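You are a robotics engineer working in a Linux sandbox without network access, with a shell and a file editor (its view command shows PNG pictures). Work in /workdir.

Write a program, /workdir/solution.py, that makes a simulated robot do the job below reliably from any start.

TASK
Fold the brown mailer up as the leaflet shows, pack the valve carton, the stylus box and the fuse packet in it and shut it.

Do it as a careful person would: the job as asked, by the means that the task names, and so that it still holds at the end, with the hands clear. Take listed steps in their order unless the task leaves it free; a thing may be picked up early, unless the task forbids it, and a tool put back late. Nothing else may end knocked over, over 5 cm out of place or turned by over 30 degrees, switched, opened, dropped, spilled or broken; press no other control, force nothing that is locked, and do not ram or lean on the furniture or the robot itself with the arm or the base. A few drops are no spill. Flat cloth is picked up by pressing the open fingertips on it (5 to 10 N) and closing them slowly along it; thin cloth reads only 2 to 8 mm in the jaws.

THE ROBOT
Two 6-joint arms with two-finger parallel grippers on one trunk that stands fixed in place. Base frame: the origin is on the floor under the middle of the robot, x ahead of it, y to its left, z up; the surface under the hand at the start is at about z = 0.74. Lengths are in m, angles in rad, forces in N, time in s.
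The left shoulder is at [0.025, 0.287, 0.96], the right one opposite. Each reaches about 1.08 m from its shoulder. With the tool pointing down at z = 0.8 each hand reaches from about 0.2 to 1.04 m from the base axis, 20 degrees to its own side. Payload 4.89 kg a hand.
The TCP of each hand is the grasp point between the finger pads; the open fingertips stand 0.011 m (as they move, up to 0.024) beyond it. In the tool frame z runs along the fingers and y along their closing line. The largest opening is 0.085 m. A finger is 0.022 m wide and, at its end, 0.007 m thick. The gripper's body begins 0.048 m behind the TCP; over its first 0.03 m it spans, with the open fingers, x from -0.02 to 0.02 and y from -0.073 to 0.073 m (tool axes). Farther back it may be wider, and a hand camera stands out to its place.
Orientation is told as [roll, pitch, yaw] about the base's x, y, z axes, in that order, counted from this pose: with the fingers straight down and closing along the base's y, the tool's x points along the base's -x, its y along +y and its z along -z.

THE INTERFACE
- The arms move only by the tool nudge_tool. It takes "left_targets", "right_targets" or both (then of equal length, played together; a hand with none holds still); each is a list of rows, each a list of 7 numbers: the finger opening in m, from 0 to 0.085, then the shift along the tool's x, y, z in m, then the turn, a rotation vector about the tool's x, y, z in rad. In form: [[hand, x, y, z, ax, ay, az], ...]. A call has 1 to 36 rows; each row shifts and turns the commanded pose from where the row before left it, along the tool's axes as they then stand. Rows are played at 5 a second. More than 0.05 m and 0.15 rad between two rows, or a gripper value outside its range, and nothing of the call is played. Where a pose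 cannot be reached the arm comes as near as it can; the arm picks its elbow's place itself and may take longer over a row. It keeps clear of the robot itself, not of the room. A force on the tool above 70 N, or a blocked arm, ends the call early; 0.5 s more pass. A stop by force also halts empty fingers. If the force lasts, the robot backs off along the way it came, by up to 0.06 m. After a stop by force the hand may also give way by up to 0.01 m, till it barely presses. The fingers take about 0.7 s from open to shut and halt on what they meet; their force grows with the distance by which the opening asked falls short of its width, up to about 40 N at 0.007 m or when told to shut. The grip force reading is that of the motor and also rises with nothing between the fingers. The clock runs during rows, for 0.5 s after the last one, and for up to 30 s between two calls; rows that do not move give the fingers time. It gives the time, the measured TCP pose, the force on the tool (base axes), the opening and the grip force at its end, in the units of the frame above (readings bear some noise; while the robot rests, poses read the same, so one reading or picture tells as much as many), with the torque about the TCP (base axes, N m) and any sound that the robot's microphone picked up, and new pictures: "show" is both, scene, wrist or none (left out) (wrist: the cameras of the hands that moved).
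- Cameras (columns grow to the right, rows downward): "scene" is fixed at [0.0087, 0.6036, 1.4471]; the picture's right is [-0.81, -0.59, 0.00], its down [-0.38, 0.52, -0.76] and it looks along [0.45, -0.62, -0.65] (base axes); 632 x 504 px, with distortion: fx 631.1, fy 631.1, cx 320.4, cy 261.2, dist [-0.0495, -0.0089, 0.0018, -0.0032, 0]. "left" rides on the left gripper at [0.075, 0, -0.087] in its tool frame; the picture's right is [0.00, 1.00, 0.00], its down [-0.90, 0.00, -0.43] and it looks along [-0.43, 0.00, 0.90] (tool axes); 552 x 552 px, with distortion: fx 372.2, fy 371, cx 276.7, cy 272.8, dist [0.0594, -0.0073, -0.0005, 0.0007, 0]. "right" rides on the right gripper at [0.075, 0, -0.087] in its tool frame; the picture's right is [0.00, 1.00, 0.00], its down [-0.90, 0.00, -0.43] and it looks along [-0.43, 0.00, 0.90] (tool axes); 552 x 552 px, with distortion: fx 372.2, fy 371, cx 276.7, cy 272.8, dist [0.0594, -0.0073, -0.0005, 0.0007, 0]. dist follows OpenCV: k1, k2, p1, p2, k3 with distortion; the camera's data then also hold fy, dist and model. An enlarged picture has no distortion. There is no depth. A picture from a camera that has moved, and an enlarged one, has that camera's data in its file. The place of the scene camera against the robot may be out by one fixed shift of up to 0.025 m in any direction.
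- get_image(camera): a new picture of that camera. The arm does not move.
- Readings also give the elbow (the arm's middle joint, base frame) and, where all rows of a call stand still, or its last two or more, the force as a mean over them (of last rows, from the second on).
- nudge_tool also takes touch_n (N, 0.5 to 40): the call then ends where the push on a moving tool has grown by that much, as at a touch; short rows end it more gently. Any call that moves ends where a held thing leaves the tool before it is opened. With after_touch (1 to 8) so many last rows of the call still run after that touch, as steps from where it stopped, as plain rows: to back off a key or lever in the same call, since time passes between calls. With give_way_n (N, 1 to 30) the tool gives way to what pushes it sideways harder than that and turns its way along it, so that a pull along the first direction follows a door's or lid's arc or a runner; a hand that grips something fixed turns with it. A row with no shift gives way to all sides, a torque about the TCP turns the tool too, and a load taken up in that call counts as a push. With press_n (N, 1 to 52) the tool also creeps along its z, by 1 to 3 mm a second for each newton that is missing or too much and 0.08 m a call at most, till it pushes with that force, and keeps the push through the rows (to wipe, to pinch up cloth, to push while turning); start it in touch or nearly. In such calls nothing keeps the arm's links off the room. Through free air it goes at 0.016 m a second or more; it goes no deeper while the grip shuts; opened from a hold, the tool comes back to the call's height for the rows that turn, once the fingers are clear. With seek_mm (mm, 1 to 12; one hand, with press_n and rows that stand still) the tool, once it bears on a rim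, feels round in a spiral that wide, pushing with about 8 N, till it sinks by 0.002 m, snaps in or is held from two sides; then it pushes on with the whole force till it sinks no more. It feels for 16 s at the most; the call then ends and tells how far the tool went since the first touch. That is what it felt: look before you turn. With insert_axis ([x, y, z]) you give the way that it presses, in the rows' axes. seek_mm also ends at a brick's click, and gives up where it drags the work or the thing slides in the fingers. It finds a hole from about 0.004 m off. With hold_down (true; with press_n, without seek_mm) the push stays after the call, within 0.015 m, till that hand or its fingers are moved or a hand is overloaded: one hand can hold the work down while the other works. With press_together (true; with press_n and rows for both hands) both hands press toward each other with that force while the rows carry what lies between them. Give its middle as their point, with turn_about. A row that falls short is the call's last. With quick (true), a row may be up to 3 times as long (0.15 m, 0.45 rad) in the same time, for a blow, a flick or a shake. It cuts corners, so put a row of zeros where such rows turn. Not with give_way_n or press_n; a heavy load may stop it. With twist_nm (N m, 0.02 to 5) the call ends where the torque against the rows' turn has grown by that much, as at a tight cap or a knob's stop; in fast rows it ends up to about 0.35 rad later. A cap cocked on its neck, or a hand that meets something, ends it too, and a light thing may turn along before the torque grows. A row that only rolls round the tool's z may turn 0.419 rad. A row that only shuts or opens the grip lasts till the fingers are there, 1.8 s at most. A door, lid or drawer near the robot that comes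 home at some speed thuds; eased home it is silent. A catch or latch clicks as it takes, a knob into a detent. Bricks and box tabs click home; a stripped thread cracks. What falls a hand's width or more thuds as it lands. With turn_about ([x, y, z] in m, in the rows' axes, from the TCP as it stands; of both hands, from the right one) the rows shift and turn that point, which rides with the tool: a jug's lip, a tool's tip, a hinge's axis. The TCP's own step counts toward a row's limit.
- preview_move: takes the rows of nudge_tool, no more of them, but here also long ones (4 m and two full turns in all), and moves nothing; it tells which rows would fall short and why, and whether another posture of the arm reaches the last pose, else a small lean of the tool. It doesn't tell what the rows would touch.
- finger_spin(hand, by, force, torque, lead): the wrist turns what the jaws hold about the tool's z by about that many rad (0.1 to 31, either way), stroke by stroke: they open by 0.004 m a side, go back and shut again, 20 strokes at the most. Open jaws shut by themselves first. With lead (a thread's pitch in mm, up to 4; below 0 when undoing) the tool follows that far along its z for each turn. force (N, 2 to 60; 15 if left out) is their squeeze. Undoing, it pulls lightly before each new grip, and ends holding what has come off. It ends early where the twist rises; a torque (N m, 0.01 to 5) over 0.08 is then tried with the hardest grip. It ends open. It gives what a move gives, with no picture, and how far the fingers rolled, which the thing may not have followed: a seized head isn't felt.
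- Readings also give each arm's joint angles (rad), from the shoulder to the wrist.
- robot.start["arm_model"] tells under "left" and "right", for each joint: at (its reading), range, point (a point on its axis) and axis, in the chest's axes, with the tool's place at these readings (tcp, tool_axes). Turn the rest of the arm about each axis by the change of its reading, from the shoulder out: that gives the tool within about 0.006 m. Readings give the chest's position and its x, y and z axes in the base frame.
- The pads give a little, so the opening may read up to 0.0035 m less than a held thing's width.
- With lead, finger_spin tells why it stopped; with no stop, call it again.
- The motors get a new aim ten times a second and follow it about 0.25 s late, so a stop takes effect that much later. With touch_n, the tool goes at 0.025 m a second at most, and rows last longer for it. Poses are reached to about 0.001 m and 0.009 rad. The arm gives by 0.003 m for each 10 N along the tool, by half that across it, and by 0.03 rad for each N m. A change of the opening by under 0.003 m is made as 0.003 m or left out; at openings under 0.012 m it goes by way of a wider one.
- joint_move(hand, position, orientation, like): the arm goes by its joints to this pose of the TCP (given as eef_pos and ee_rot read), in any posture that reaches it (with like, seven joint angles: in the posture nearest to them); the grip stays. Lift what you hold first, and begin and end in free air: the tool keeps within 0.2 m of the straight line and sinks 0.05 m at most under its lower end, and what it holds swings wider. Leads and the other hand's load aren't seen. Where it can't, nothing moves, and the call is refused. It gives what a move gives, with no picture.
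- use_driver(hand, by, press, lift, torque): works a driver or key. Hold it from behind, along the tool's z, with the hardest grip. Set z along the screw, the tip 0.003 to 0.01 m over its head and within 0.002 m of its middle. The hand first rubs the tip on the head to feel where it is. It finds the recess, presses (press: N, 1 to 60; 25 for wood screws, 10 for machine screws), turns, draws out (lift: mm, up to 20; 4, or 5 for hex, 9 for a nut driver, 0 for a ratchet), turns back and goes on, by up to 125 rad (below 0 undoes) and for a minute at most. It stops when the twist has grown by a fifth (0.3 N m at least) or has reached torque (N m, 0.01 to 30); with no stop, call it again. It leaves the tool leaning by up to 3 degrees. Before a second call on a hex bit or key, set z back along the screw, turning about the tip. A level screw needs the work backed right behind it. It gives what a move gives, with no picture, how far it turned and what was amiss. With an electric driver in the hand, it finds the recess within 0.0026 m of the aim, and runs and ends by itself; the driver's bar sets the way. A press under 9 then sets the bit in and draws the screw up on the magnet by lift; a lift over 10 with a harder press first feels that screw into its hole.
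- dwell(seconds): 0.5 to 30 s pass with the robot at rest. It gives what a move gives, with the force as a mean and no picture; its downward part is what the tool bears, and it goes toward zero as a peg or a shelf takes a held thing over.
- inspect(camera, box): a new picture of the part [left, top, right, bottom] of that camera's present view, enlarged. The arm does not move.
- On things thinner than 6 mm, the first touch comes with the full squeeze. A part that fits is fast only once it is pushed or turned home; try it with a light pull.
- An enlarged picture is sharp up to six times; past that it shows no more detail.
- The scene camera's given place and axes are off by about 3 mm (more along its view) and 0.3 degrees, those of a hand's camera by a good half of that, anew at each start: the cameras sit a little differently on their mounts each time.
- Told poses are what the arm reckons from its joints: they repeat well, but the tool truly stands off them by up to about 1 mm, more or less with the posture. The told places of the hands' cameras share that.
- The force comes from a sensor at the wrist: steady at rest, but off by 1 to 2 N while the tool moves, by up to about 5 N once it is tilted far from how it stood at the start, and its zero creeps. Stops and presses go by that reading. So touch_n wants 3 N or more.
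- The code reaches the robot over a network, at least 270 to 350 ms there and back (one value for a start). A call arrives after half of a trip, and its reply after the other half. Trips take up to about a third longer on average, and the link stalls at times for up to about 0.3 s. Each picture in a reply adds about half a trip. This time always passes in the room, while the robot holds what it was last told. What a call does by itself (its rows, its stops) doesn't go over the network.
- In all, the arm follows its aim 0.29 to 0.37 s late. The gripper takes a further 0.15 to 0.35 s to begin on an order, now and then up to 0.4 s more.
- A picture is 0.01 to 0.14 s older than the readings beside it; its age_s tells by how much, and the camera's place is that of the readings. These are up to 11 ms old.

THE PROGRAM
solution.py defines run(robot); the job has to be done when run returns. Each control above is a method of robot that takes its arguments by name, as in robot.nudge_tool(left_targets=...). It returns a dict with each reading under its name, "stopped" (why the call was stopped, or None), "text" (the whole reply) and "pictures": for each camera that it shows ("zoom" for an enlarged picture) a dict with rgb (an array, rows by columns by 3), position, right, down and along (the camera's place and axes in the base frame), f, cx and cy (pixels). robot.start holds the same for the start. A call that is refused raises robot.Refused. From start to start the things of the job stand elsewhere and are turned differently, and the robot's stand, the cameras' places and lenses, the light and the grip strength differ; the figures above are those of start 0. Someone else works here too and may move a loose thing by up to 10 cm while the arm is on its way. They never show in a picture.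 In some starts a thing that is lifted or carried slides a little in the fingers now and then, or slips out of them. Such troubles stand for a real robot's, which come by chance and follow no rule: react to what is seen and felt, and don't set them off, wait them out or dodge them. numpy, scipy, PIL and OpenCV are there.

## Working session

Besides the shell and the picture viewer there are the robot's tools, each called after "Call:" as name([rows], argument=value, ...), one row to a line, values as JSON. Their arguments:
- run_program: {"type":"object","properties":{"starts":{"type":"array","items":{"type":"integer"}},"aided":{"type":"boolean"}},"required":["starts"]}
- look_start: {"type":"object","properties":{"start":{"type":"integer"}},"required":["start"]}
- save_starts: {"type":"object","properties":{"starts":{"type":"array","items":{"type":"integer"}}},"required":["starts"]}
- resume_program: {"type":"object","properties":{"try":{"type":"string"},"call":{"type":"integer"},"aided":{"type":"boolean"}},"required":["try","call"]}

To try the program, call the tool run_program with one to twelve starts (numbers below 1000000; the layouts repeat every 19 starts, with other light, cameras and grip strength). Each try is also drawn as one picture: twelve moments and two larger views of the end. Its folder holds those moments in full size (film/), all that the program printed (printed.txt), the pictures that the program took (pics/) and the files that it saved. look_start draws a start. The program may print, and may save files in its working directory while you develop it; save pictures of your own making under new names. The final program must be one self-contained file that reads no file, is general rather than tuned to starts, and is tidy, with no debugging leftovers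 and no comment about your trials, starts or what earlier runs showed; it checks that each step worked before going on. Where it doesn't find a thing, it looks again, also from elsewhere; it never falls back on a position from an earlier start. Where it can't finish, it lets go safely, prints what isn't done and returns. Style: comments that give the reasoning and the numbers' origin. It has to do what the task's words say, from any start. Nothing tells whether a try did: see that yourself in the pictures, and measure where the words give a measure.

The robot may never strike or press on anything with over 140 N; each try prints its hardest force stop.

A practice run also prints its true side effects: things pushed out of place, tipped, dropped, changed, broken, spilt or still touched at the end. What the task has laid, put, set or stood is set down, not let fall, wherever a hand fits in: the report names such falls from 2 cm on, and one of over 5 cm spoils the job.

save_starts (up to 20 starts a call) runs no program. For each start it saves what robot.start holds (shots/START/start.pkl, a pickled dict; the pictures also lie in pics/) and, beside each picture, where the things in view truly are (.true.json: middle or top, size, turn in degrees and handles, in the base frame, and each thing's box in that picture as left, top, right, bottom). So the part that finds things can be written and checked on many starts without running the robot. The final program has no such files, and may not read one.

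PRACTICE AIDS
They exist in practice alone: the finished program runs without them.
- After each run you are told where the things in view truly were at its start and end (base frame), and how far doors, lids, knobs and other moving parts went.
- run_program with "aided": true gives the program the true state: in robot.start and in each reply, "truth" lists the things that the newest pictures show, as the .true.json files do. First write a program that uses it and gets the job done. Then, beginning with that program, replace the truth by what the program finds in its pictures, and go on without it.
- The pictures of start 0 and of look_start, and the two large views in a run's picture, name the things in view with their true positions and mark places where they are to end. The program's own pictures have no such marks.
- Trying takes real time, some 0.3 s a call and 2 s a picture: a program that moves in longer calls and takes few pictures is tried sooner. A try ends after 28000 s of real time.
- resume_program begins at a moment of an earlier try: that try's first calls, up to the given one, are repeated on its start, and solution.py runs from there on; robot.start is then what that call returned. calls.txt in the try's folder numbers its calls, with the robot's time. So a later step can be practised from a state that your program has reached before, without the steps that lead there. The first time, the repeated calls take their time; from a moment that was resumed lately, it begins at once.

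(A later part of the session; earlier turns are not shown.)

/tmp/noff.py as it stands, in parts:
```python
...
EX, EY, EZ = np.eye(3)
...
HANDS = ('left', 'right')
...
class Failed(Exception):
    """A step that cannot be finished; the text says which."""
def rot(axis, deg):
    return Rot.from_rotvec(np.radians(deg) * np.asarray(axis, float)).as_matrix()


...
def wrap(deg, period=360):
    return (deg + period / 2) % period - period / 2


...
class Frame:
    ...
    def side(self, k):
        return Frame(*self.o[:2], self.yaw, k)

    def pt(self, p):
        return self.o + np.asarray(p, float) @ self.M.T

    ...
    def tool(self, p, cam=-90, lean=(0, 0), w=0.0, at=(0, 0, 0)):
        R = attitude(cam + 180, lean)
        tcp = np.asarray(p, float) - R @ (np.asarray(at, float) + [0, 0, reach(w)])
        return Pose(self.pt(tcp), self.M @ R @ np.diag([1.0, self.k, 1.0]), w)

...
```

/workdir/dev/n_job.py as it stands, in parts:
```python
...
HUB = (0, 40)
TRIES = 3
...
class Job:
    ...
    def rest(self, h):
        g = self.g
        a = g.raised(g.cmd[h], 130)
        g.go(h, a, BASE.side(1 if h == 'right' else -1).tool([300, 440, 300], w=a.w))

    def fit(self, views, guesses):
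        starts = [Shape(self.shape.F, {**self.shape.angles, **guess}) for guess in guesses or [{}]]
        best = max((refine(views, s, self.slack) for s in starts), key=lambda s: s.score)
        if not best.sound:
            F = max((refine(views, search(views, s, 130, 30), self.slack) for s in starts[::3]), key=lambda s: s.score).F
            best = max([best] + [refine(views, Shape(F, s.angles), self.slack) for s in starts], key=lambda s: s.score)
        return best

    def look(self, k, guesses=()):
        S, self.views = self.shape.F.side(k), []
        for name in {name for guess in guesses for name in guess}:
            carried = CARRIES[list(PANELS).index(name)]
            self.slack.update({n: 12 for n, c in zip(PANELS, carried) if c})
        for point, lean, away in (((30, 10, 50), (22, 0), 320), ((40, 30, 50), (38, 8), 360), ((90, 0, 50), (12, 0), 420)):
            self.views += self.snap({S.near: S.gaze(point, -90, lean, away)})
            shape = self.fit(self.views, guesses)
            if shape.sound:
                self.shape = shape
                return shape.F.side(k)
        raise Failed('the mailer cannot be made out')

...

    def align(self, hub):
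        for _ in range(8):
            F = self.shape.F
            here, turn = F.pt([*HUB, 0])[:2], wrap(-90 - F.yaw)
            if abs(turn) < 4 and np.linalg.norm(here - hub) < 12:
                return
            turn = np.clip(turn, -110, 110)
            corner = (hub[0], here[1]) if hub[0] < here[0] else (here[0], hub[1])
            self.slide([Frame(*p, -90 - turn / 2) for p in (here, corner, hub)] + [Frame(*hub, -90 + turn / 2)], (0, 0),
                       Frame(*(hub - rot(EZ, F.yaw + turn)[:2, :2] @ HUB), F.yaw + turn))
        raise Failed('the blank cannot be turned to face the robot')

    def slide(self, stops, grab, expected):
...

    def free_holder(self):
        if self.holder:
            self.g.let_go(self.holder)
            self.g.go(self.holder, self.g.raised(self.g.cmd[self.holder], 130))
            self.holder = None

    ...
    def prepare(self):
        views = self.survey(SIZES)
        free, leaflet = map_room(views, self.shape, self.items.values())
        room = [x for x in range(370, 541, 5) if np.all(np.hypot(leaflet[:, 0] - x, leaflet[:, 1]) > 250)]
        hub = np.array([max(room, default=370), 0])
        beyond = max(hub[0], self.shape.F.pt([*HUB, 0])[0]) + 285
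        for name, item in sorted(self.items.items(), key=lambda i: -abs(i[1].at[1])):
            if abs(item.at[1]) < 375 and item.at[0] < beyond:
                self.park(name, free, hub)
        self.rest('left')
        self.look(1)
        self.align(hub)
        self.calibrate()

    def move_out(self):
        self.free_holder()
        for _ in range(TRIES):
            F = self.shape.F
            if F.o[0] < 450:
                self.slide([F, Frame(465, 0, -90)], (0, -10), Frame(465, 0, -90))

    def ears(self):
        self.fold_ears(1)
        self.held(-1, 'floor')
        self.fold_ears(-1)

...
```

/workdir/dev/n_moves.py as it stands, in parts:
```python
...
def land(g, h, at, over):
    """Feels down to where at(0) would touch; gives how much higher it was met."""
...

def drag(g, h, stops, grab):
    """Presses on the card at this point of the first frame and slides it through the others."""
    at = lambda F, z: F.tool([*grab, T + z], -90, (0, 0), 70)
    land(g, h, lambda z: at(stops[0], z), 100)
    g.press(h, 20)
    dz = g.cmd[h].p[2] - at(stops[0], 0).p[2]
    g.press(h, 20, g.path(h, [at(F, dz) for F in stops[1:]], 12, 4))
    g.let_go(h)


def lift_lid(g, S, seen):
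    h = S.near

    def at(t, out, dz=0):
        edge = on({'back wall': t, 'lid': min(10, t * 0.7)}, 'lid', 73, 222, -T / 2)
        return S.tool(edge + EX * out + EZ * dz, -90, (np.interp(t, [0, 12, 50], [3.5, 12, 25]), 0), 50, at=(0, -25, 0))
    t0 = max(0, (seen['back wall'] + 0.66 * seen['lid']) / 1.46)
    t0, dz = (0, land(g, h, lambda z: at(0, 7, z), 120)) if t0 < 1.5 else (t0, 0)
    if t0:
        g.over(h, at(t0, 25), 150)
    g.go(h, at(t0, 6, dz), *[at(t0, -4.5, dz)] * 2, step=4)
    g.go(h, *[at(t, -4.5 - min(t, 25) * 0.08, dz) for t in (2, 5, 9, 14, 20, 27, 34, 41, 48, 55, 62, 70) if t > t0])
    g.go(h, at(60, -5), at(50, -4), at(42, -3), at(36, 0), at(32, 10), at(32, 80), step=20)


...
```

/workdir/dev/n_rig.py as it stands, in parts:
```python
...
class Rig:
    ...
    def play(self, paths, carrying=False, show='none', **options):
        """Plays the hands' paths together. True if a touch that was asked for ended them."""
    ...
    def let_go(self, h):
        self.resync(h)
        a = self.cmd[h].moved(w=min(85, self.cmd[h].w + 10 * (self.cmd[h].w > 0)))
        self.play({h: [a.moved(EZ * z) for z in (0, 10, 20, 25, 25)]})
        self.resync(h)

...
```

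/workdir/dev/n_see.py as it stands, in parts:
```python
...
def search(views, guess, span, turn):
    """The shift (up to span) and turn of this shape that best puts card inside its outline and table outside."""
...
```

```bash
                    true=tr and ((*tr.F.o[:2], tr.F.yaw), tr.angles), fresh=[n[13:] for n in sp.seen], fit=((*s.F.o[:2], s.F.yaw), s.angles)))
    key = {n for g in guesses for n in g}; txt = ''
    for n in CREASES:
        t = tr[n] if tr and 'brown mailer ' + n in sp.seen else None
        if n in key or (t is not None and abs(t - s[n]) > 4) or (n in ('back wall', 'front wall') and abs(s[n] - prior[1][n]) > 2.5):
            txt += f' {short(n)}={s[n]:.0f}' + (f'({t:.0f})' if t is not None else '')
    mv = prior[0].inv(s.F.o)
    say(f"{CUR[0]:11s} {views[0].hand[0]} {'err ' + off(s, tr) if tr else ''} {s.found.sum():.0f}/{s.missed.sum():.0f}{'' if s.sound else ' UNSOUND'}{txt}"
        + (f' moved {mv[0]:.0f},{mv[1]:.0f},{wrap(s.F.yaw - prior[0].yaw):.0f}' if np.hypot(*mv[:2]) > 3.5 or abs(wrap(s.F.yaw - prior[0].yaw)) > 1.2 else ''))
    CUR[0] = '-'
    return s
Job.fit = fit
_vi = View.__init__
def vi(self, pic, hand):
    _vi(self, pic, hand); self.pic = {**pic, 'rgb': cv2.imencode('.png', pic['rgb'])[1]}
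View.__init__ = vi
_spot = spot_item
def spot_item(views, name, shape):
    it = _spot(views, name, shape); t = SPY[0].seen.get(name)
    if not it or it.error > 1.5 or it.size != SIZES[name] or (t and np.linalg.norm(it.at - np.array(t['centre'][:2]) * 1000) > 4):
        say('  spot', name[:5], it and (np.round(it.at), round(it.yaw), it.size, round(it.error, 1)), t and (t['centre'], t['yaw'], t['tilt']))
    return it
_packed = spot_packed
def spot_packed(view, name, F):
    q = _packed(view, name, F); t = SPY[0].seen.get(name)
    say('  packed', name[:5], None if q is None else np.round(q), t and (np.round(F.inv(np.array(t['centre']) * 1000)), round(wrap(t['yaw'] - F.yaw - 90, 180)), t['tilt']))
    return q
_carry = Job.carry
def carry(self, *a):
    try: _carry(self, *a)
    except Stuck as e: say('CARRY', e); raise
Job.carry = carry

def run(robot):
    SPY.append(Spy(robot)); job = Job(SPY[0]); JOB.append(job)
    stages = STAGES
    if STATE:
        st = pickle.loads(base64.b64decode(STATE))
        job.shape = Shape(Frame(*st['F']), st['angles']); job.slack, job.error, job.holder = st['slack'], st['error'], st['holder']
        job.items = {n: Item(*v) for n, v in st['items'].items()}
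        job.g.cmd = {h: Pose(*v) for h, v in st['cmd'].items()}; SPY[0].truth.update(st['truth'])
        stages = STAGES[STAGES.index(st['stage']):]
    try:
        for stage in stages:
            if job.shape:
                pickle.dump(dict(stage=stage, n=SPY[0].n, F=(*job.shape.F.o[:2], job.shape.F.yaw), angles=job.shape.angles, slack=job.slack, error=job.error, holder=job.holder,
                                 items={n: (*i.at, i.yaw, i.size) for n, i in job.items.items()}, cmd={h: (p.p, p.R, p.w) for h, p in job.g.cmd.items()}, truth=SPY[0].truth), open(f'state_{stage}.pkl', 'wb'))
            say('==', stage, f't={SPY[0].t:.0f}', job.shape and np.round([*job.shape.F.o[:2], job.shape.F.yaw]))
            getattr(job, stage)()
            if stage == UNTIL: break
        print('done', SPY[0].n); say('DONE')
    except (Failed, Stuck) as why:
        print('Not done:', SPY[0].n, why); say('FAILED', why)
    except Exception:
        print(traceback.format_exc()[-700:])
    pickle.dump(LOG, open('fits.pkl', 'wb'))
    job.clear()
E
cat > dev/nmk.py <<'E'
"""nmk.py [clean] [until=STAGE] [from=runs/NNN/state_X.pkl]"""
import sys,base64,pickle,py_compile
a=dict(x.split('=') if '=' in x else (x,1) for x in sys.argv[1:])
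src=''.join(open(f'/workdir/dev/n_{n}.py').read() for n in 'geo see things rig moves job'.split())
if 'clean' not in a:
    st=open(a['from'],'rb').read() if 'from' in a else None
    n=pickle.loads(st)['n'] if st else 0
    if st: print('resume at call',n)
    src+=open('/workdir/dev/n_dbg.py').read()+f"\nSTATE={st and base64.b64encode(st)!r}\nN0={n}\nUNTIL={a.get('until')!r}\n"+open('/workdir/dev/n_hook.py').read()
open('/workdir/solution.py','w').write(src); py_compile.compile('/workdir/solution.py',doraise=True)
E
python dev/nmk.py; python -m pyflakes solution.py 2>/dev/null | head; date
```

```text
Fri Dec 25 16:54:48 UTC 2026
```

Call:
run_program(starts=[21,20], aided=true)

```text
start 21: the program ran to its end; ended at 270 s after 100 calls; force stops 0; side effects: none; picture: runs/043_start21/film.png
truly, at the start (base frame, m): brown mailer middle [0.479, -0.013, 0.741], turned -82.0 degrees; valve carton middle [0.555, 0.313, 0.752], turned 87.0 degrees; brown mailer inside top [0.483, -0.012, 0.743], turned -82.0 degrees; stylus box middle [0.491, -0.282, 0.749], turned 95.0 degrees; fuse packet middle [0.405, -0.304, 0.748], turned -68.0 degrees; brown mailer left back ear middle [0.542, 0.105, 0.741], turned to 0.0 degrees (shut 90.0, open 0.0); brown mailer left lid wing middle [0.623, 0.108, 0.741], turned to 0.0 degrees (shut 90.0, open 0.0); brown mailer right inner wall middle [0.506, -0.192, 0.741], turned to -0.0 degrees (shut 90.0, open 0.0); brown mailer left outer wall middle [0.462, 0.103, 0.741], turned to -0.0 degrees (shut 90.0, open 0.0); brown mailer left wall top middle [0.457, 0.135, 0.741], turned to -0.0 degrees (shut 90.0, open 0.0); brown mailer left inner wall middle [0.453, 0.166, 0.741], turned to -0.0 degrees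 (shut 90.0, open 0.0); brown mailer back wall middle [0.559, -0.001, 0.741], turned to -0.0 degrees (shut 90.0, open 0.0); brown mailer right wall top middle [0.501, -0.161, 0.741], turned to -0.0 degrees (shut 90.0, open 0.0); brown mailer lid middle [0.637, 0.011, 0.741], turned to -0.0 degrees (shut 90.0, open 0.0); brown mailer left front ear middle [0.385, 0.082, 0.741], turned to -0.0 degrees (shut 90.0, open 0.0); brown mailer right back ear middle [0.573, -0.107, 0.741], turned to 0.0 degrees (shut 90.0, open 0.0)
truly, at the end (base frame, m): brown mailer middle [0.466, -0.003, 0.742], turned -84.0 degrees; valve carton middle [0.62, 0.391, 0.752], turned 0.0 degrees; brown mailer inside top [0.47, -0.003, 0.743], turned -84.0 degrees; stylus box middle [0.525, -0.39, 0.749], turned 180.0 degrees; fuse packet middle [0.404, -0.39, 0.748], turned 0.0 degrees; brown mailer right inner wall middle [0.486, -0.183, 0.742], turned to -0.1 degrees (shut 90.0, open 0.0); brown mailer left inner wall middle [0.446, 0.177, 0.742], turned to -0.0 degrees (shut 90.0, open 0.0); brown mailer right wall top middle [0.482, -0.152, 0.742], turned to -0.1 degrees (shut 90.0, open 0.0); brown mailer left wall top middle [0.45, 0.146, 0.742], turned to -0.1 degrees (shut 90.0, open 0.0); brown mailer right outer wall middle [0.479, -0.12, 0.742], turned to 0.4 degrees (shut 90.0, open 0.0); brown mailer right front ear middle [0.399, -0.119, 0.742], turned to 0.2 degrees (shut 90.0, open 0.0); brown mailer left outer wall middle [0.453, 0.114, 0.742], turned to 0.2 degrees (shut 90.0, open 0.0); brown mailer left back ear middle [0.533, 0.112, 0.742], turned to 0.3 degrees (shut 90.0, open 0.0); brown mailer left front ear middle [0.376, 0.095, 0.742], turned to 0.3 degrees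 (shut 90.0, open 0.0); brown mailer right back ear middle [0.556, -0.101, 0.742], turned to 0.4 degrees (shut 90.0, open 0.0); brown mailer left lid wing middle [0.614, 0.112, 0.742], turned to 0.1 degrees (shut 90.0, open 0.0)
truly, parts that move: brown mailer left back ear turns from 90 (shut) to 0 (open) degrees: 0 at the start, 0 to 0.4 on the way, 0.3 at the end; brown mailer left lid wing turns from 90 (shut) to 0 (open) degrees: 0 at the start, 0 to 0.1 on the way, 0.1 at the end; brown mailer right inner wall turns from 90 (shut) to 0 (open) degrees: -0 at the start, -0.1 to -0 on the way, -0.1 at the end; brown mailer left outer wall turns from 90 (shut) to 0 (open) degrees: -0 at the start, -0 to 0.3 on the way, 0.2 at the end; brown mailer left wall top turns from 90 (shut) to 0 (open) degrees: -0 at the start, -0.1 to -0 on the way, -0.1 at the end; brown mailer left inner wall turns from 90 (shut) to 0 (open) degrees: -0 at the start, -0 to -0 on the way, -0 at the end; brown mailer back wall turns from 90 (shut) to 0 (open) degrees: -0 at the start, -0 to 0.1 on the way, 0 at the end; brown mailer right wall top turns from 90 (shut) to 0 (open) degrees: -0 at the start, -0.1 to -0 on the way, -0.1 at the end
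Not done: 98 the blank cannot be turned to face the robot

start 20: the program ran to its end; ended at 136 s after 49 calls; force stops 0; side effects: none; picture: runs/043_start20/film.png
truly, at the start (base frame, m): brown mailer middle [0.532, -0.033, 0.741], turned 54.0 degrees; valve carton middle [0.517, 0.278, 0.752], turned -11.0 degrees; brown mailer inside top [0.528, -0.031, 0.743], turned 54.0 degrees; stylus box middle [0.543, -0.278, 0.749], turned -18.0 degrees; fuse packet middle [0.673, -0.171, 0.748], turned 22.0 degrees; brown mailer left front ear middle [0.533, -0.166, 0.741], turned to -0.0 degrees (shut 90.0, open 0.0); brown mailer right inner wall middle [0.638, 0.114, 0.741], turned to -0.0 degrees (shut 90.0, open 0.0); brown mailer right wall top middle [0.62, 0.088, 0.741], turned to -0.0 degrees (shut 90.0, open 0.0); brown mailer right back ear middle [0.531, 0.1, 0.741], turned to 0.0 degrees (shut 90.0, open 0.0); brown mailer left inner wall middle [0.425, -0.18, 0.741], turned to -0.0 degrees (shut 90.0, open 0.0); brown mailer left wall top middle [0.444, -0.154, 0.741], turned to -0.0 degrees (shut 90.0, open 0.0); brown mailer right outer wall middle [0.601, 0.062, 0.741], turned to -0.0 degrees (shut 90.0, open 0.0); brown mailer right lid wing middle [0.46, 0.14, 0.741], turned to 0.0 degrees (shut 90.0, open 0.0); brown mailer left outer wall middle [0.463, -0.128, 0.741], turned to -0.0 degrees (shut 90.0, open 0.0); brown mailer front wall middle [0.596, -0.08, 0.741], turned to 0.0 degrees (shut 90.0, open 0.0); brown mailer right front ear middle [0.659, 0.007, 0.741], turned to -0.0 degrees (shut 90.0, open 0.0)
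truly, at the end (base frame, m): brown mailer middle [0.541, -0.028, 0.742], turned 53.0 degrees; valve carton middle [0.515, 0.39, 0.752], turned 0.0 degrees; brown mailer inside top [0.537, -0.026, 0.743], turned 53.0 degrees; stylus box middle [0.544, -0.39, 0.749], turned 0.0 degrees; fuse packet middle [0.673, -0.39, 0.748], turned 0.0 degrees; brown mailer left inner wall middle [0.432, -0.174, 0.742], turned to -0.0 degrees (shut 90.0, open 0.0); brown mailer left wall top middle [0.451, -0.148, 0.742], turned to -0.0 degrees (shut 90.0, open 0.0); brown mailer left front ear middle [0.539, -0.162, 0.742], turned to 0.0 degrees (shut 90.0, open 0.0); brown mailer left outer wall middle [0.47, -0.123, 0.742], turned to 0.3 degrees (shut 90.0, open 0.0); brown mailer right lid wing middle [0.471, 0.146, 0.742], turned to 0.2 degrees (shut 90.0, open 0.0); brown mailer tuck flap middle [0.353, 0.112, 0.742], turned to -0.0 degrees (shut 90.0, open 0.0); brown mailer left back ear middle [0.413, -0.067, 0.742], turned to 0.7 degrees (shut 90.0, open 0.0); brown mailer right back ear middle [0.542, 0.105, 0.742], turned to 0.3 degrees (shut 90.0, open 0.0); brown mailer lid middle [0.413, 0.067, 0.742], turned to -0.0 degrees (shut 90.0, open 0.0); brown mailer front wall middle [0.605, -0.077, 0.742], turned to 0.3 degrees (shut 90.0, open 0.0); brown mailer right inner wall middle [0.649, 0.117, 0.742], turned to -0.0 degrees (shut 90.0, open 0.0)
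truly, parts that move: brown mailer left front ear turns from 90 (shut) to 0 (open) degrees: -0 at the start, -0 to -0 on the way, 0 at the end; brown mailer right inner wall turns from 90 (shut) to 0 (open) degrees: -0 at the start, -0 to -0 on the way, -0 at the end; brown mailer right wall top turns from 90 (shut) to 0 (open) degrees: -0 at the start, -0 to -0 on the way, -0 at the end; brown mailer right back ear turns from 90 (shut) to 0 (open) degrees: 0 at the start, 0 to 0.3 on the way, 0.3 at the end; brown mailer left inner wall turns from 90 (shut) to 0 (open) degrees: -0 at the start, -0 to -0 on the way, -0 at the end; brown mailer left wall top turns from 90 (shut) to 0 (open) degrees: -0 at the start, -0 to -0 on the way, -0 at the end; brown mailer right outer wall turns from 90 (shut) to 0 (open) degrees: -0 at the start, -0 to 0.2 on the way, 0.2 at the end; brown mailer right lid wing turns from 90 (shut) to 0 (open) degrees: 0 at the start, 0 to 0.2 on the way, 0.2 at the end
Not done: 47 the mailer cannot be made out
```

```bash
cd /workdir; cat runs/043_start21/log.txt | cut -c1-150| head -40; cat runs/043_start20/log.txt | cut -c1-150; grep drag runs/043_start20/trace.txt;  grep drag runs/043_start21/trace.txt | head -8
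```

```text
[0] == prepare t=0 None
[42]             r err +2.5,+0.4,+0.1 317/10
[49] drag        r err +2.0,-0.0,+0.1 311/14 moved 11,3,8
[56] drag        r err +2.3,-0.2,+0.1 310/15 moved 8,2,7
[63] drag        r err +2.3,-0.0,+0.1 308/17 moved 7,1,7
[70] drag        r err +2.4,+0.0,+0.0 313/12 moved 7,1,6
[77] drag        r err +2.3,-0.0,+0.1 311/14 moved 6,1,6
[84] drag        r err +2.4,+0.1,+0.1 313/12 moved 6,1,6
[91] drag        r err +2.3,-0.2,+0.0 310/15 moved 6,1,6
[98] drag        r err +2.5,+0.3,+0.0 311/14 moved 6,2,6
[98] FAILED the blank cannot be turned to face the robot
[0] == prepare t=0 None
[38] REACH ['right'] [0.63 0.05 1.08] (row 21: joint 3 at its end (1 is at the shoulder); short by 0.006 m and 0.017 rad)
[38]             r err +3.2,+1.5,+0.0 300/23 moved 3,2,0
[45] drag        r err -33.6,+51.3,-109.1 52/275 UNSOUND
[46] -           r err -33.4,+50.9,-108.8 110/541 UNSOUND
[47] -           r err -40.5,+50.8,-96.3 199/769 UNSOUND moved 3,-10,13
[47] FAILED the mailer cannot be made out
[40] drag r [-1 40 46] F[0 0 1] w70 
[41] drag r [ 0 39 19] F[0 0 2] w70 
[42] drag r [ 0 39 18] F[-5  1 21] w72 
[43] drag r [14 31 -7] F[ 4 -3 16] w77 
[44] drag r [13 32 10] F[0 0 4] w83 
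[45] drag r [153 -14 357] F[0 0 0] w85 
[44] drag r [ 0 40 46] F[0 0 1] w70 
[45] drag r [ 0 41 20] F[0 0 2] w70 
[46] drag r [ 0 41 19] F[ 0 -5 20] w72 
[47] drag r [-10  30  18] F[ 4  3 18] w72 
[48] drag r [-11  27  35] F[-1  1  1] w80 
[49] drag r [153 -14 357] F[0 0 0] w85 
[51] drag r [-1 40 46] F[0 0 2] w70 
[52] drag r [ 0 40 20] F[-1  0  3] w70 
```

```bash
cd /workdir; python - <<'E'
import re
def sub(f,a,b,end=None):
    s=open(f).read()
    if end:
        i=s.index(a); j=s.index(end,i+1); s=s[:i]+b+s[j:]
    else:
        assert a in s,a; s=s.replace(a,b)
    open(f,'w').write(s)
open('/workdir/dev/ed.py','w').write('''def sub(f,a,b,end=None):
    f='/workdir/dev/n_'+f+'.py'; s=open(f).read()
    if end:
        i=s.index(a); j=s.index(end,i+1); s=s[:i]+b+s[j:]
    else:
        assert a in s,a; s=s.replace(a,b)
    open(f,'w').write(s)
''')
sub('dev/n_moves.py','def drag(','''def drag(g, frames, points):
    """Each hand presses on its point of the card, and together they slide it through the frames."""
    def at(h, F, z):
        k = 1 if h == 'right' else -1
        return Frame(*F.pt([*points[h], 0])[:2], -90, k).tool([0, 0, T + z], -90, (10, 0), at=(0, 7, 0))
    dz = {h: land(g, h, lambda z: at(h, frames[0], z), 100) for h in HANDS}
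    g.play({h: [at(h, frames[0], dz[h] - 3.5)] * 2 + [at(h, F, dz[h] - 3.5) for F in frames] + [at(h, frames[-1], dz[h] - 3.5)] * 2
            + [at(h, frames[-1], z) for z in (3, 10, 40, 80)] for h in HANDS})


''','def lift_lid')
sub('dev/n_job.py','    def align(','''    def slide(self, hub):
        """Slides the mailer till its hub is there and its lid points away from the robot."""
        for _ in range(2 * TRIES):
            F = self.shape.F
            here, turn = F.pt([*HUB, 0])[:2], wrap(-90 - F.yaw)
            if abs(turn) < 4 and np.linalg.norm(here - hub) < 12:
                return
            strokes = []
            for left, right in (((-150, 0), (150, 0)), ((150, 0), (-150, 0)), ((0, 160), (0, -85)), ((0, -85), (0, 160))):
                askew = wrap(F.yaw + np.degrees(np.arctan2(left[1] - right[1], left[0] - right[0])) - 90)
                if abs(askew) < 56:
                    strokes.append((np.clip(turn, -55 - askew, 55 - askew), {'left': left, 'right': right}))
            turn, points = max(strokes, key=lambda s: abs(s[0]))
            corner = (hub[0], here[1]) if hub[0] < here[0] else (here[0], hub[1])
            way = np.array([(*here, F.yaw), (*corner, F.yaw), (*hub, F.yaw), (*hub, F.yaw + turn)])
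            way = np.vstack([np.linspace(a, b, 2 + int(np.linalg.norm((b - a) * [1, 1, 2.6]) / 10)) for a, b in zip(way, way[1:])])
            frames = [Frame(*(p[:2] - rot(EZ, p[2])[:2, :2] @ HUB), p[2]) for p in way]
            try:
                drag(self.g, frames, points)
                self.shape.F = frames[-1]
            except Stuck:
                for h in HANDS:
                    self.g.let_go(h)
            self.rest('left')
            self.look(1)
        raise Failed('the mailer cannot be slid into place')

''','    def free_holder')
sub('dev/n_job.py','    def move_out(','''    def move_out(self):
        self.free_holder()
        if self.shape.F.o[0] < 450:
            self.slide(np.array([505, 0]))

''','    def ears')
sub('dev/n_job.py','self.align(hub)','self.slide(hub)')
sub('dev/n_job.py','S, self.views = self.shape.F.side(k), []','S, self.views = Frame(*self.shape.F.o[:2], -90, k), []')
sub('dev/n_job.py','search(views, s, 130, 30), self.slack) for s in starts[::3])','search(views, s, 130, 30 if len(views) < 3 else 180), self.slack) for s in starts[::3])')
E
python dev/nmk.py
```

```text
(no output)
```

Call:
run_program(starts=[21,20], aided=true)

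```text
start 21: the program ran to its end; ended at 353 s after 98 calls; force stops 0; side effects: none; picture: runs/044_start21/film.png
truly, at the start (base frame, m): brown mailer middle [0.479, -0.013, 0.741], turned -82.0 degrees; valve carton middle [0.555, 0.313, 0.752], turned 87.0 degrees; brown mailer inside top [0.483, -0.012, 0.743], turned -82.0 degrees; stylus box middle [0.491, -0.282, 0.749], turned 95.0 degrees; fuse packet middle [0.405, -0.304, 0.748], turned -68.0 degrees; brown mailer left back ear middle [0.542, 0.105, 0.741], turned to 0.0 degrees (shut 90.0, open 0.0); brown mailer left lid wing middle [0.623, 0.108, 0.741], turned to 0.0 degrees (shut 90.0, open 0.0); brown mailer right inner wall middle [0.506, -0.192, 0.741], turned to -0.0 degrees (shut 90.0, open 0.0); brown mailer left outer wall middle [0.462, 0.103, 0.741], turned to -0.0 degrees (shut 90.0, open 0.0); brown mailer left wall top middle [0.457, 0.135, 0.741], turned to -0.0 degrees (shut 90.0, open 0.0); brown mailer left inner wall middle [0.453, 0.166, 0.741], turned to -0.0 degrees (shut 90.0, open 0.0); brown mailer back wall middle [0.559, -0.001, 0.741], turned to -0.0 degrees (shut 90.0, open 0.0); brown mailer right wall top middle [0.501, -0.161, 0.741], turned to -0.0 degrees (shut 90.0, open 0.0); brown mailer lid middle [0.637, 0.011, 0.741], turned to -0.0 degrees (shut 90.0, open 0.0); brown mailer left front ear middle [0.385, 0.082, 0.741], turned to -0.0 degrees (shut 90.0, open 0.0); brown mailer right back ear middle [0.573, -0.107, 0.741], turned to 0.0 degrees (shut 90.0, open 0.0)
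truly, at the end (base frame, m): brown mailer middle [0.436, 0.021, 0.741], turned -109.0 degrees; valve carton middle [0.555, 0.389, 0.752], turned 0.0 degrees; brown mailer inside top [0.439, 0.02, 0.743], turned -109.0 degrees; stylus box middle [0.524, -0.39, 0.749], turned 180.0 degrees; fuse packet middle [0.403, -0.39, 0.748], turned 0.0 degrees; brown mailer right lid wing middle [0.463, -0.092, 0.848], turned to 1.3 degrees (shut 90.0, open 0.0); brown mailer left lid wing middle [0.526, 0.093, 0.848], turned to 7.5 degrees (shut 90.0, open 0.0); brown mailer tuck flap middle [0.494, 0.0, 0.923], turned to 0.1 degrees (shut 90.0, open 0.0); brown mailer left inner wall middle [0.496, 0.192, 0.742], turned to 0.9 degrees (shut 90.0, open 0.0); brown mailer right back ear middle [0.459, -0.101, 0.767], turned to -13.3 degrees (shut 90.0, open 0.0); brown mailer right inner wall middle [0.375, -0.15, 0.742], turned to 0.1 degrees (shut 90.0, open 0.0); brown mailer left wall top middle [0.485, 0.162, 0.742], turned to -0.9 degrees (shut 90.0, open 0.0); brown mailer left front ear middle [0.397, 0.149, 0.742], turned to 1.1 degrees (shut 90.0, open 0.0); brown mailer right wall top middle [0.386, -0.12, 0.742], turned to -0.2 degrees (shut 90.0, open 0.0); brown mailer left outer wall middle [0.475, 0.132, 0.742], turned to 0.6 degrees (shut 90.0, open 0.0); brown mailer lid middle [0.496, 0.0, 0.848], turned to 14.5 degrees (shut 90.0, open 0.0)
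truly, parts that move: brown mailer left back ear turns from 90 (shut) to 0 (open) degrees: 0 at the start, -27.8 to 0 on the way, -10.4 at the end; brown mailer left lid wing turns from 90 (shut) to 0 (open) degrees: 0 at the start, 0 to 7.5 on the way, 7.5 at the end; brown mailer right inner wall turns from 90 (shut) to 0 (open) degrees: -0 at the start, -0 to 0.1 on the way, 0.1 at the end; brown mailer left outer wall turns from 90 (shut) to 0 (open) degrees: -0 at the start, -0.1 to 3.3 on the way, 0.6 at the end; brown mailer left wall top turns from 90 (shut) to 0 (open) degrees: -0 at the start, -1.1 to -0 on the way, -0.9 at the end; brown mailer left inner wall turns from 90 (shut) to 0 (open) degrees: -0 at the start, -0 to 1.3 on the way, 0.9 at the end; brown mailer back wall turns from 90 (shut) to 0 (open) degrees: -0 at the start, -0 to 148.1 on the way, 76.7 at the end; brown mailer right wall top turns from 90 (shut) to 0 (open) degrees: -0 at the start, -0.2 to -0 on the way, -0.2 at the end
Not done: 96 the mailer cannot be made out

start 20: the program ran to its end; ended at 278 s after 87 calls; force stops 1, the hardest at 70 N; side effects: none; picture: runs/044_start20/film.png
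truly, at the start (base frame, m): brown mailer middle [0.532, -0.033, 0.741], turned 54.0 degrees; valve carton middle [0.517, 0.278, 0.752], turned -11.0 degrees; brown mailer inside top [0.528, -0.031, 0.743], turned 54.0 degrees; stylus box middle [0.543, -0.278, 0.749], turned -18.0 degrees; fuse packet middle [0.673, -0.171, 0.748], turned 22.0 degrees; brown mailer left front ear middle [0.533, -0.166, 0.741], turned to -0.0 degrees (shut 90.0, open 0.0); brown mailer right inner wall middle [0.638, 0.114, 0.741], turned to -0.0 degrees (shut 90.0, open 0.0); brown mailer right wall top middle [0.62, 0.088, 0.741], turned to -0.0 degrees (shut 90.0, open 0.0); brown mailer right back ear middle [0.531, 0.1, 0.741], turned to 0.0 degrees (shut 90.0, open 0.0); brown mailer left inner wall middle [0.425, -0.18, 0.741], turned to -0.0 degrees (shut 90.0, open 0.0); brown mailer left wall top middle [0.444, -0.154, 0.741], turned to -0.0 degrees (shut 90.0, open 0.0); brown mailer right outer wall middle [0.601, 0.062, 0.741], turned to -0.0 degrees (shut 90.0, open 0.0); brown mailer right lid wing middle [0.46, 0.14, 0.741], turned to 0.0 degrees (shut 90.0, open 0.0); brown mailer left outer wall middle [0.463, -0.128, 0.741], turned to -0.0 degrees (shut 90.0, open 0.0); brown mailer front wall middle [0.596, -0.08, 0.741], turned to 0.0 degrees (shut 90.0, open 0.0); brown mailer right front ear middle [0.659, 0.007, 0.741], turned to -0.0 degrees (shut 90.0, open 0.0)
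truly, at the end (base frame, m): brown mailer middle [0.478, -0.004, 0.742], turned -84.0 degrees; valve carton middle [0.514, 0.39, 0.752], turned 0.0 degrees; brown mailer inside top [0.482, -0.004, 0.743], turned -84.0 degrees; stylus box middle [0.545, -0.39, 0.749], turned 0.0 degrees; fuse packet middle [0.673, -0.391, 0.748], turned 1.0 degrees; brown mailer right inner wall middle [0.497, -0.184, 0.742], turned to 0.3 degrees (shut 90.0, open 0.0); brown mailer left inner wall middle [0.458, 0.176, 0.742], turned to 0.2 degrees (shut 90.0, open 0.0); brown mailer right wall top middle [0.494, -0.153, 0.742], turned to -0.3 degrees (shut 90.0, open 0.0); brown mailer left wall top middle [0.462, 0.145, 0.742], turned to -0.2 degrees (shut 90.0, open 0.0); brown mailer right front ear middle [0.411, -0.119, 0.742], turned to 0.0 degrees (shut 90.0, open 0.0); brown mailer right outer wall middle [0.49, -0.121, 0.742], turned to 0.0 degrees (shut 90.0, open 0.0); brown mailer left outer wall middle [0.465, 0.113, 0.742], turned to 0.0 degrees (shut 90.0, open 0.0); brown mailer left front ear middle [0.388, 0.094, 0.742], turned to 0.1 degrees (shut 90.0, open 0.0); brown mailer left back ear middle [0.545, 0.111, 0.742], turned to 0.4 degrees (shut 90.0, open 0.0); brown mailer right back ear middle [0.568, -0.103, 0.742], turned to 0.4 degrees (shut 90.0, open 0.0); brown mailer left lid wing middle [0.626, 0.11, 0.742], turned to 0.3 degrees (shut 90.0, open 0.0)
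truly, parts that move: brown mailer left front ear turns from 90 (shut) to 0 (open) degrees: -0 at the start, -0 to 0.1 on the way, 0.1 at the end; brown mailer right inner wall turns from 90 (shut) to 0 (open) degrees: -0 at the start, -0 to 0.3 on the way, 0.3 at the end; brown mailer right wall top turns from 90 (shut) to 0 (open) degrees: -0 at the start, -0.3 to 0.4 on the way, -0.3 at the end; brown mailer right back ear turns from 90 (shut) to 0 (open) degrees: 0 at the start, 0 to 0.4 on the way, 0.4 at the end; brown mailer left inner wall turns from 90 (shut) to 0 (open) degrees: -0 at the start, -0 to 0.2 on the way, 0.2 at the end; brown mailer left wall top turns from 90 (shut) to 0 (open) degrees: -0 at the start, -0.2 to 0.4 on the way, -0.2 at the end; brown mailer right outer wall turns from 90 (shut) to 0 (open) degrees: -0 at the start, -0 to 0.1 on the way, 0 at the end; brown mailer right lid wing turns from 90 (shut) to 0 (open) degrees: 0 at the start, 0 to 0.4 on the way, 0.4 at the end
Not done: 85 the mailer cannot be slid into place
```

```bash
cd /workdir; cat runs/044_start21/log.txt | cut -c1-150| head -40; cat runs/044_start20/log.txt | cut -c1-150; grep drag runs/044_start20/trace.txt | head -14;  tail -22 runs/044_start21/trace.txt | cut -c1-120
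```

```text
[0] == prepare t=0 None
[38]             r err +2.3,+0.4,+0.1 318/7
[45] drag        r err +2.3,+0.3,+0.0 318/8 moved 2,3,3
[50] -           r err +1.1,+0.7,-0.0 1143/113
[55] -           l err +0.2,-2.9,-0.2 1112/143 moved 0,-5,-0
[55] == raise_back t=166 [466.  -0. -87.]
[56] -           r err +0.0,+1.6,+0.1 317/7
[60] hold        r err +0.3,+1.7,+0.1 262/17
[65]   (left tool) ['right']
[67] lift_lid    r err +0.4,+1.4,+0.1 223/38 b=27(26) Lbe=12(0) Rbe=-6(0)
[70] -           r err +0.4,+1.5,+0.1 213/39 Lbe=5(0) Rbe=-9(0)
[74] hold        r err +0.3,+1.6,+0.1 270/37 tuck=-6(0)
[78] swing_lid   r err +0.4,+1.5,+0.1 286/17 b=67(68)
[85] bend_back   r err +0.4,+1.6,+0.1 306/30 b=89(88)
[85] == move_out t=322 [469.   0. -87.]
[87] == raise_front t=326 [469.   0. -87.]
[88] -           r err +0.7,+1.5,+0.2 313/21
[90] STUCK hold met a surface 34 mm off its height
[94] hold        r err -0.3,+1.6,+0.0 286/139 UNSOUND b=89(77) lid=-5(14) tuck=7(0) Lw=0(8) Rbe=-27(-13) Rw=-5(1) moved -22,-30,-22
[95] -           r err -0.4,+1.5,-0.0 526/355 UNSOUND lid=-6(14) tuck=6(0) Lw=-1(8) Rw=-5(1) moved -22,-30,-22
[96] -           r err -0.4,+1.5,+0.0 845/458 UNSOUND b=94(77) lid=-12(14) tuck=8(0) Lbe=-15(-10) Lw=-3(8) Rw=-7(1) moved -22,-31,-22
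[96] FAILED the mailer cannot be made out
[0] == prepare t=0 None
[38]             r err +1.9,-0.1,+0.0 259/10
[43] STOP stopped in row 8 (right hand): the force on the tool passed its limit at 70 N (the readings are from after the stop); the commanded pose is 
[43] STUCK drag stopped in row 8 (right hand): the force on the tool passed its limit at 70 N (the readings are from after the stop); the commanded po
[47] drag        r err +2.4,+0.0,+0.0 258/13 moved 10,-4,0
[55] drag        r err -95.0,+43.5,-46.6 48/217 UNSOUND moved -45,-35,9
[56] -           r err -95.8,+46.0,-46.8 112/427 UNSOUND moved -48,-34,8
[57] -           r err +1.1,+1.8,-0.1 902/35 moved 44,20,55
[64] drag        r err +0.6,+2.5,+0.1 299/11 moved 36,11,32
[71] drag        r err -0.1,+2.6,-0.0 305/9 moved 21,6,19
[78] drag        r err -1.1,+2.0,+0.1 309/14 moved 12,9,19
[85] drag        r err -1.5,+2.0,+0.1 312/13 moved 2,5,6
[85] FAILED the mailer cannot be slid into place
[39] drag l [  8 167  54] F[0 0 0] w0 
[40] drag l [  8 167  27] F[ 0 -1  2] w0 
[41] drag r [-10 -91  53] F[1 0 1] w0 
[42] drag r [-10 -91  27] F[1 0 2] w0 
[43] drag l [ 21 164  27] F[ 1 -1  1] w0 
[44] drag l [ 21 164  51] F[0 0 0] w0 
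[45] drag r [  3 -93  52] F[ 0  0 -1] w0 
[46] drag l [213 271 324] F[0 0 0] w0 
[47] drag r [-132  -80  357] F[1 0 0] w85 
[48] drag l [  9 167  53] F[0 0 0] w0 
[49] drag l [  8 166  27] F[-1  0  1] w0 
[50] drag r [ -8 -91  53] F[1 0 1] w0 
[51] drag r [ -8 -91  27] F[0 0 2] w0 
[52] drag l [128   5  26] F[ 2  6 11] w0 
[75] swing_lid r [ 97 168  68] F[1 2 0] w50 b=26
[76] swing_lid r [ 96 -75 101] F[0 1 2] w50 Lbe=-2 Rw=2 lid=10
[77] swing_lid r [166  97 140] F[-1  1  1] w50 
[78] swing_lid r [152 -22 356] F[1 0 2] w85 b=68
[79] bend_back r [185 106  64] F[1 1 1] w0 
[80] bend_back r [ 76 107  45] F[2 1 1] w0 b=68
[81] bend_back r [72 18 55] F[-1  9 16] w0 Lbe=-10 Rbe=-10 b=142
[84] bend_back r [185 101  67] F[2 1 1] w0 Lbe=-13 Rbe=-13
[85] bend_back r [152 -22 358] F[ 1 -1  1] w85 Lbe=-13 b=88
[86] - l [-167    1   36] F[-1  1  1] w60 Lbe=-13 b=88
[87] - l [-167    0  149] F[1 0 0] w60 Lbe=-13 b=88
[88] - r [153 -20 357] F[1 0 1] w85 Lbe=-13 b=88
[89] hold l [-66  15  63] F[-7  0 26] w0 Lbe=-13 Lfe=2 Lout=3 b=88 lid=3
[90] hold l [-67  17  61] F[ 0  0 -1] w0 Lbe=-10 Lw=8 b=77 lid=14
[91] hold l [-67  16  86] F[ 0 -1  0] w0 Lbe=-10 Lw=8 b=77 lid=14
[92] hold l [-67  17 151] F[1 0 0] w0 Lbe=-10 Lw=8 b=77 lid=14
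[93] hold l [-301  -13  325] F[0 0 0] w0 Lw=8 Rbe=-13 b=77 lid=14
[94] hold r [153 -20 357] F[0 0 1] w85 Lw=8 Rbe=-13 b=77 lid=14
[95] - r [271  42 342] F[1 0 2] w85 Lbe=-10 Lw=8 Rbe=-13 lid=14
[96] - r [178 -32 472] F[-1 -1  1] w85 Lbe=-10 Lw=8 b=77 lid=14
[97] - l [-300  -13  325] F[0 0 0] w0 Lbe=-10 Lw=8 b=77 lid=14
[98] - r [298 -44 310] F[0 1 1] w85 Lw=8 Rbe=-13 lid=14
```

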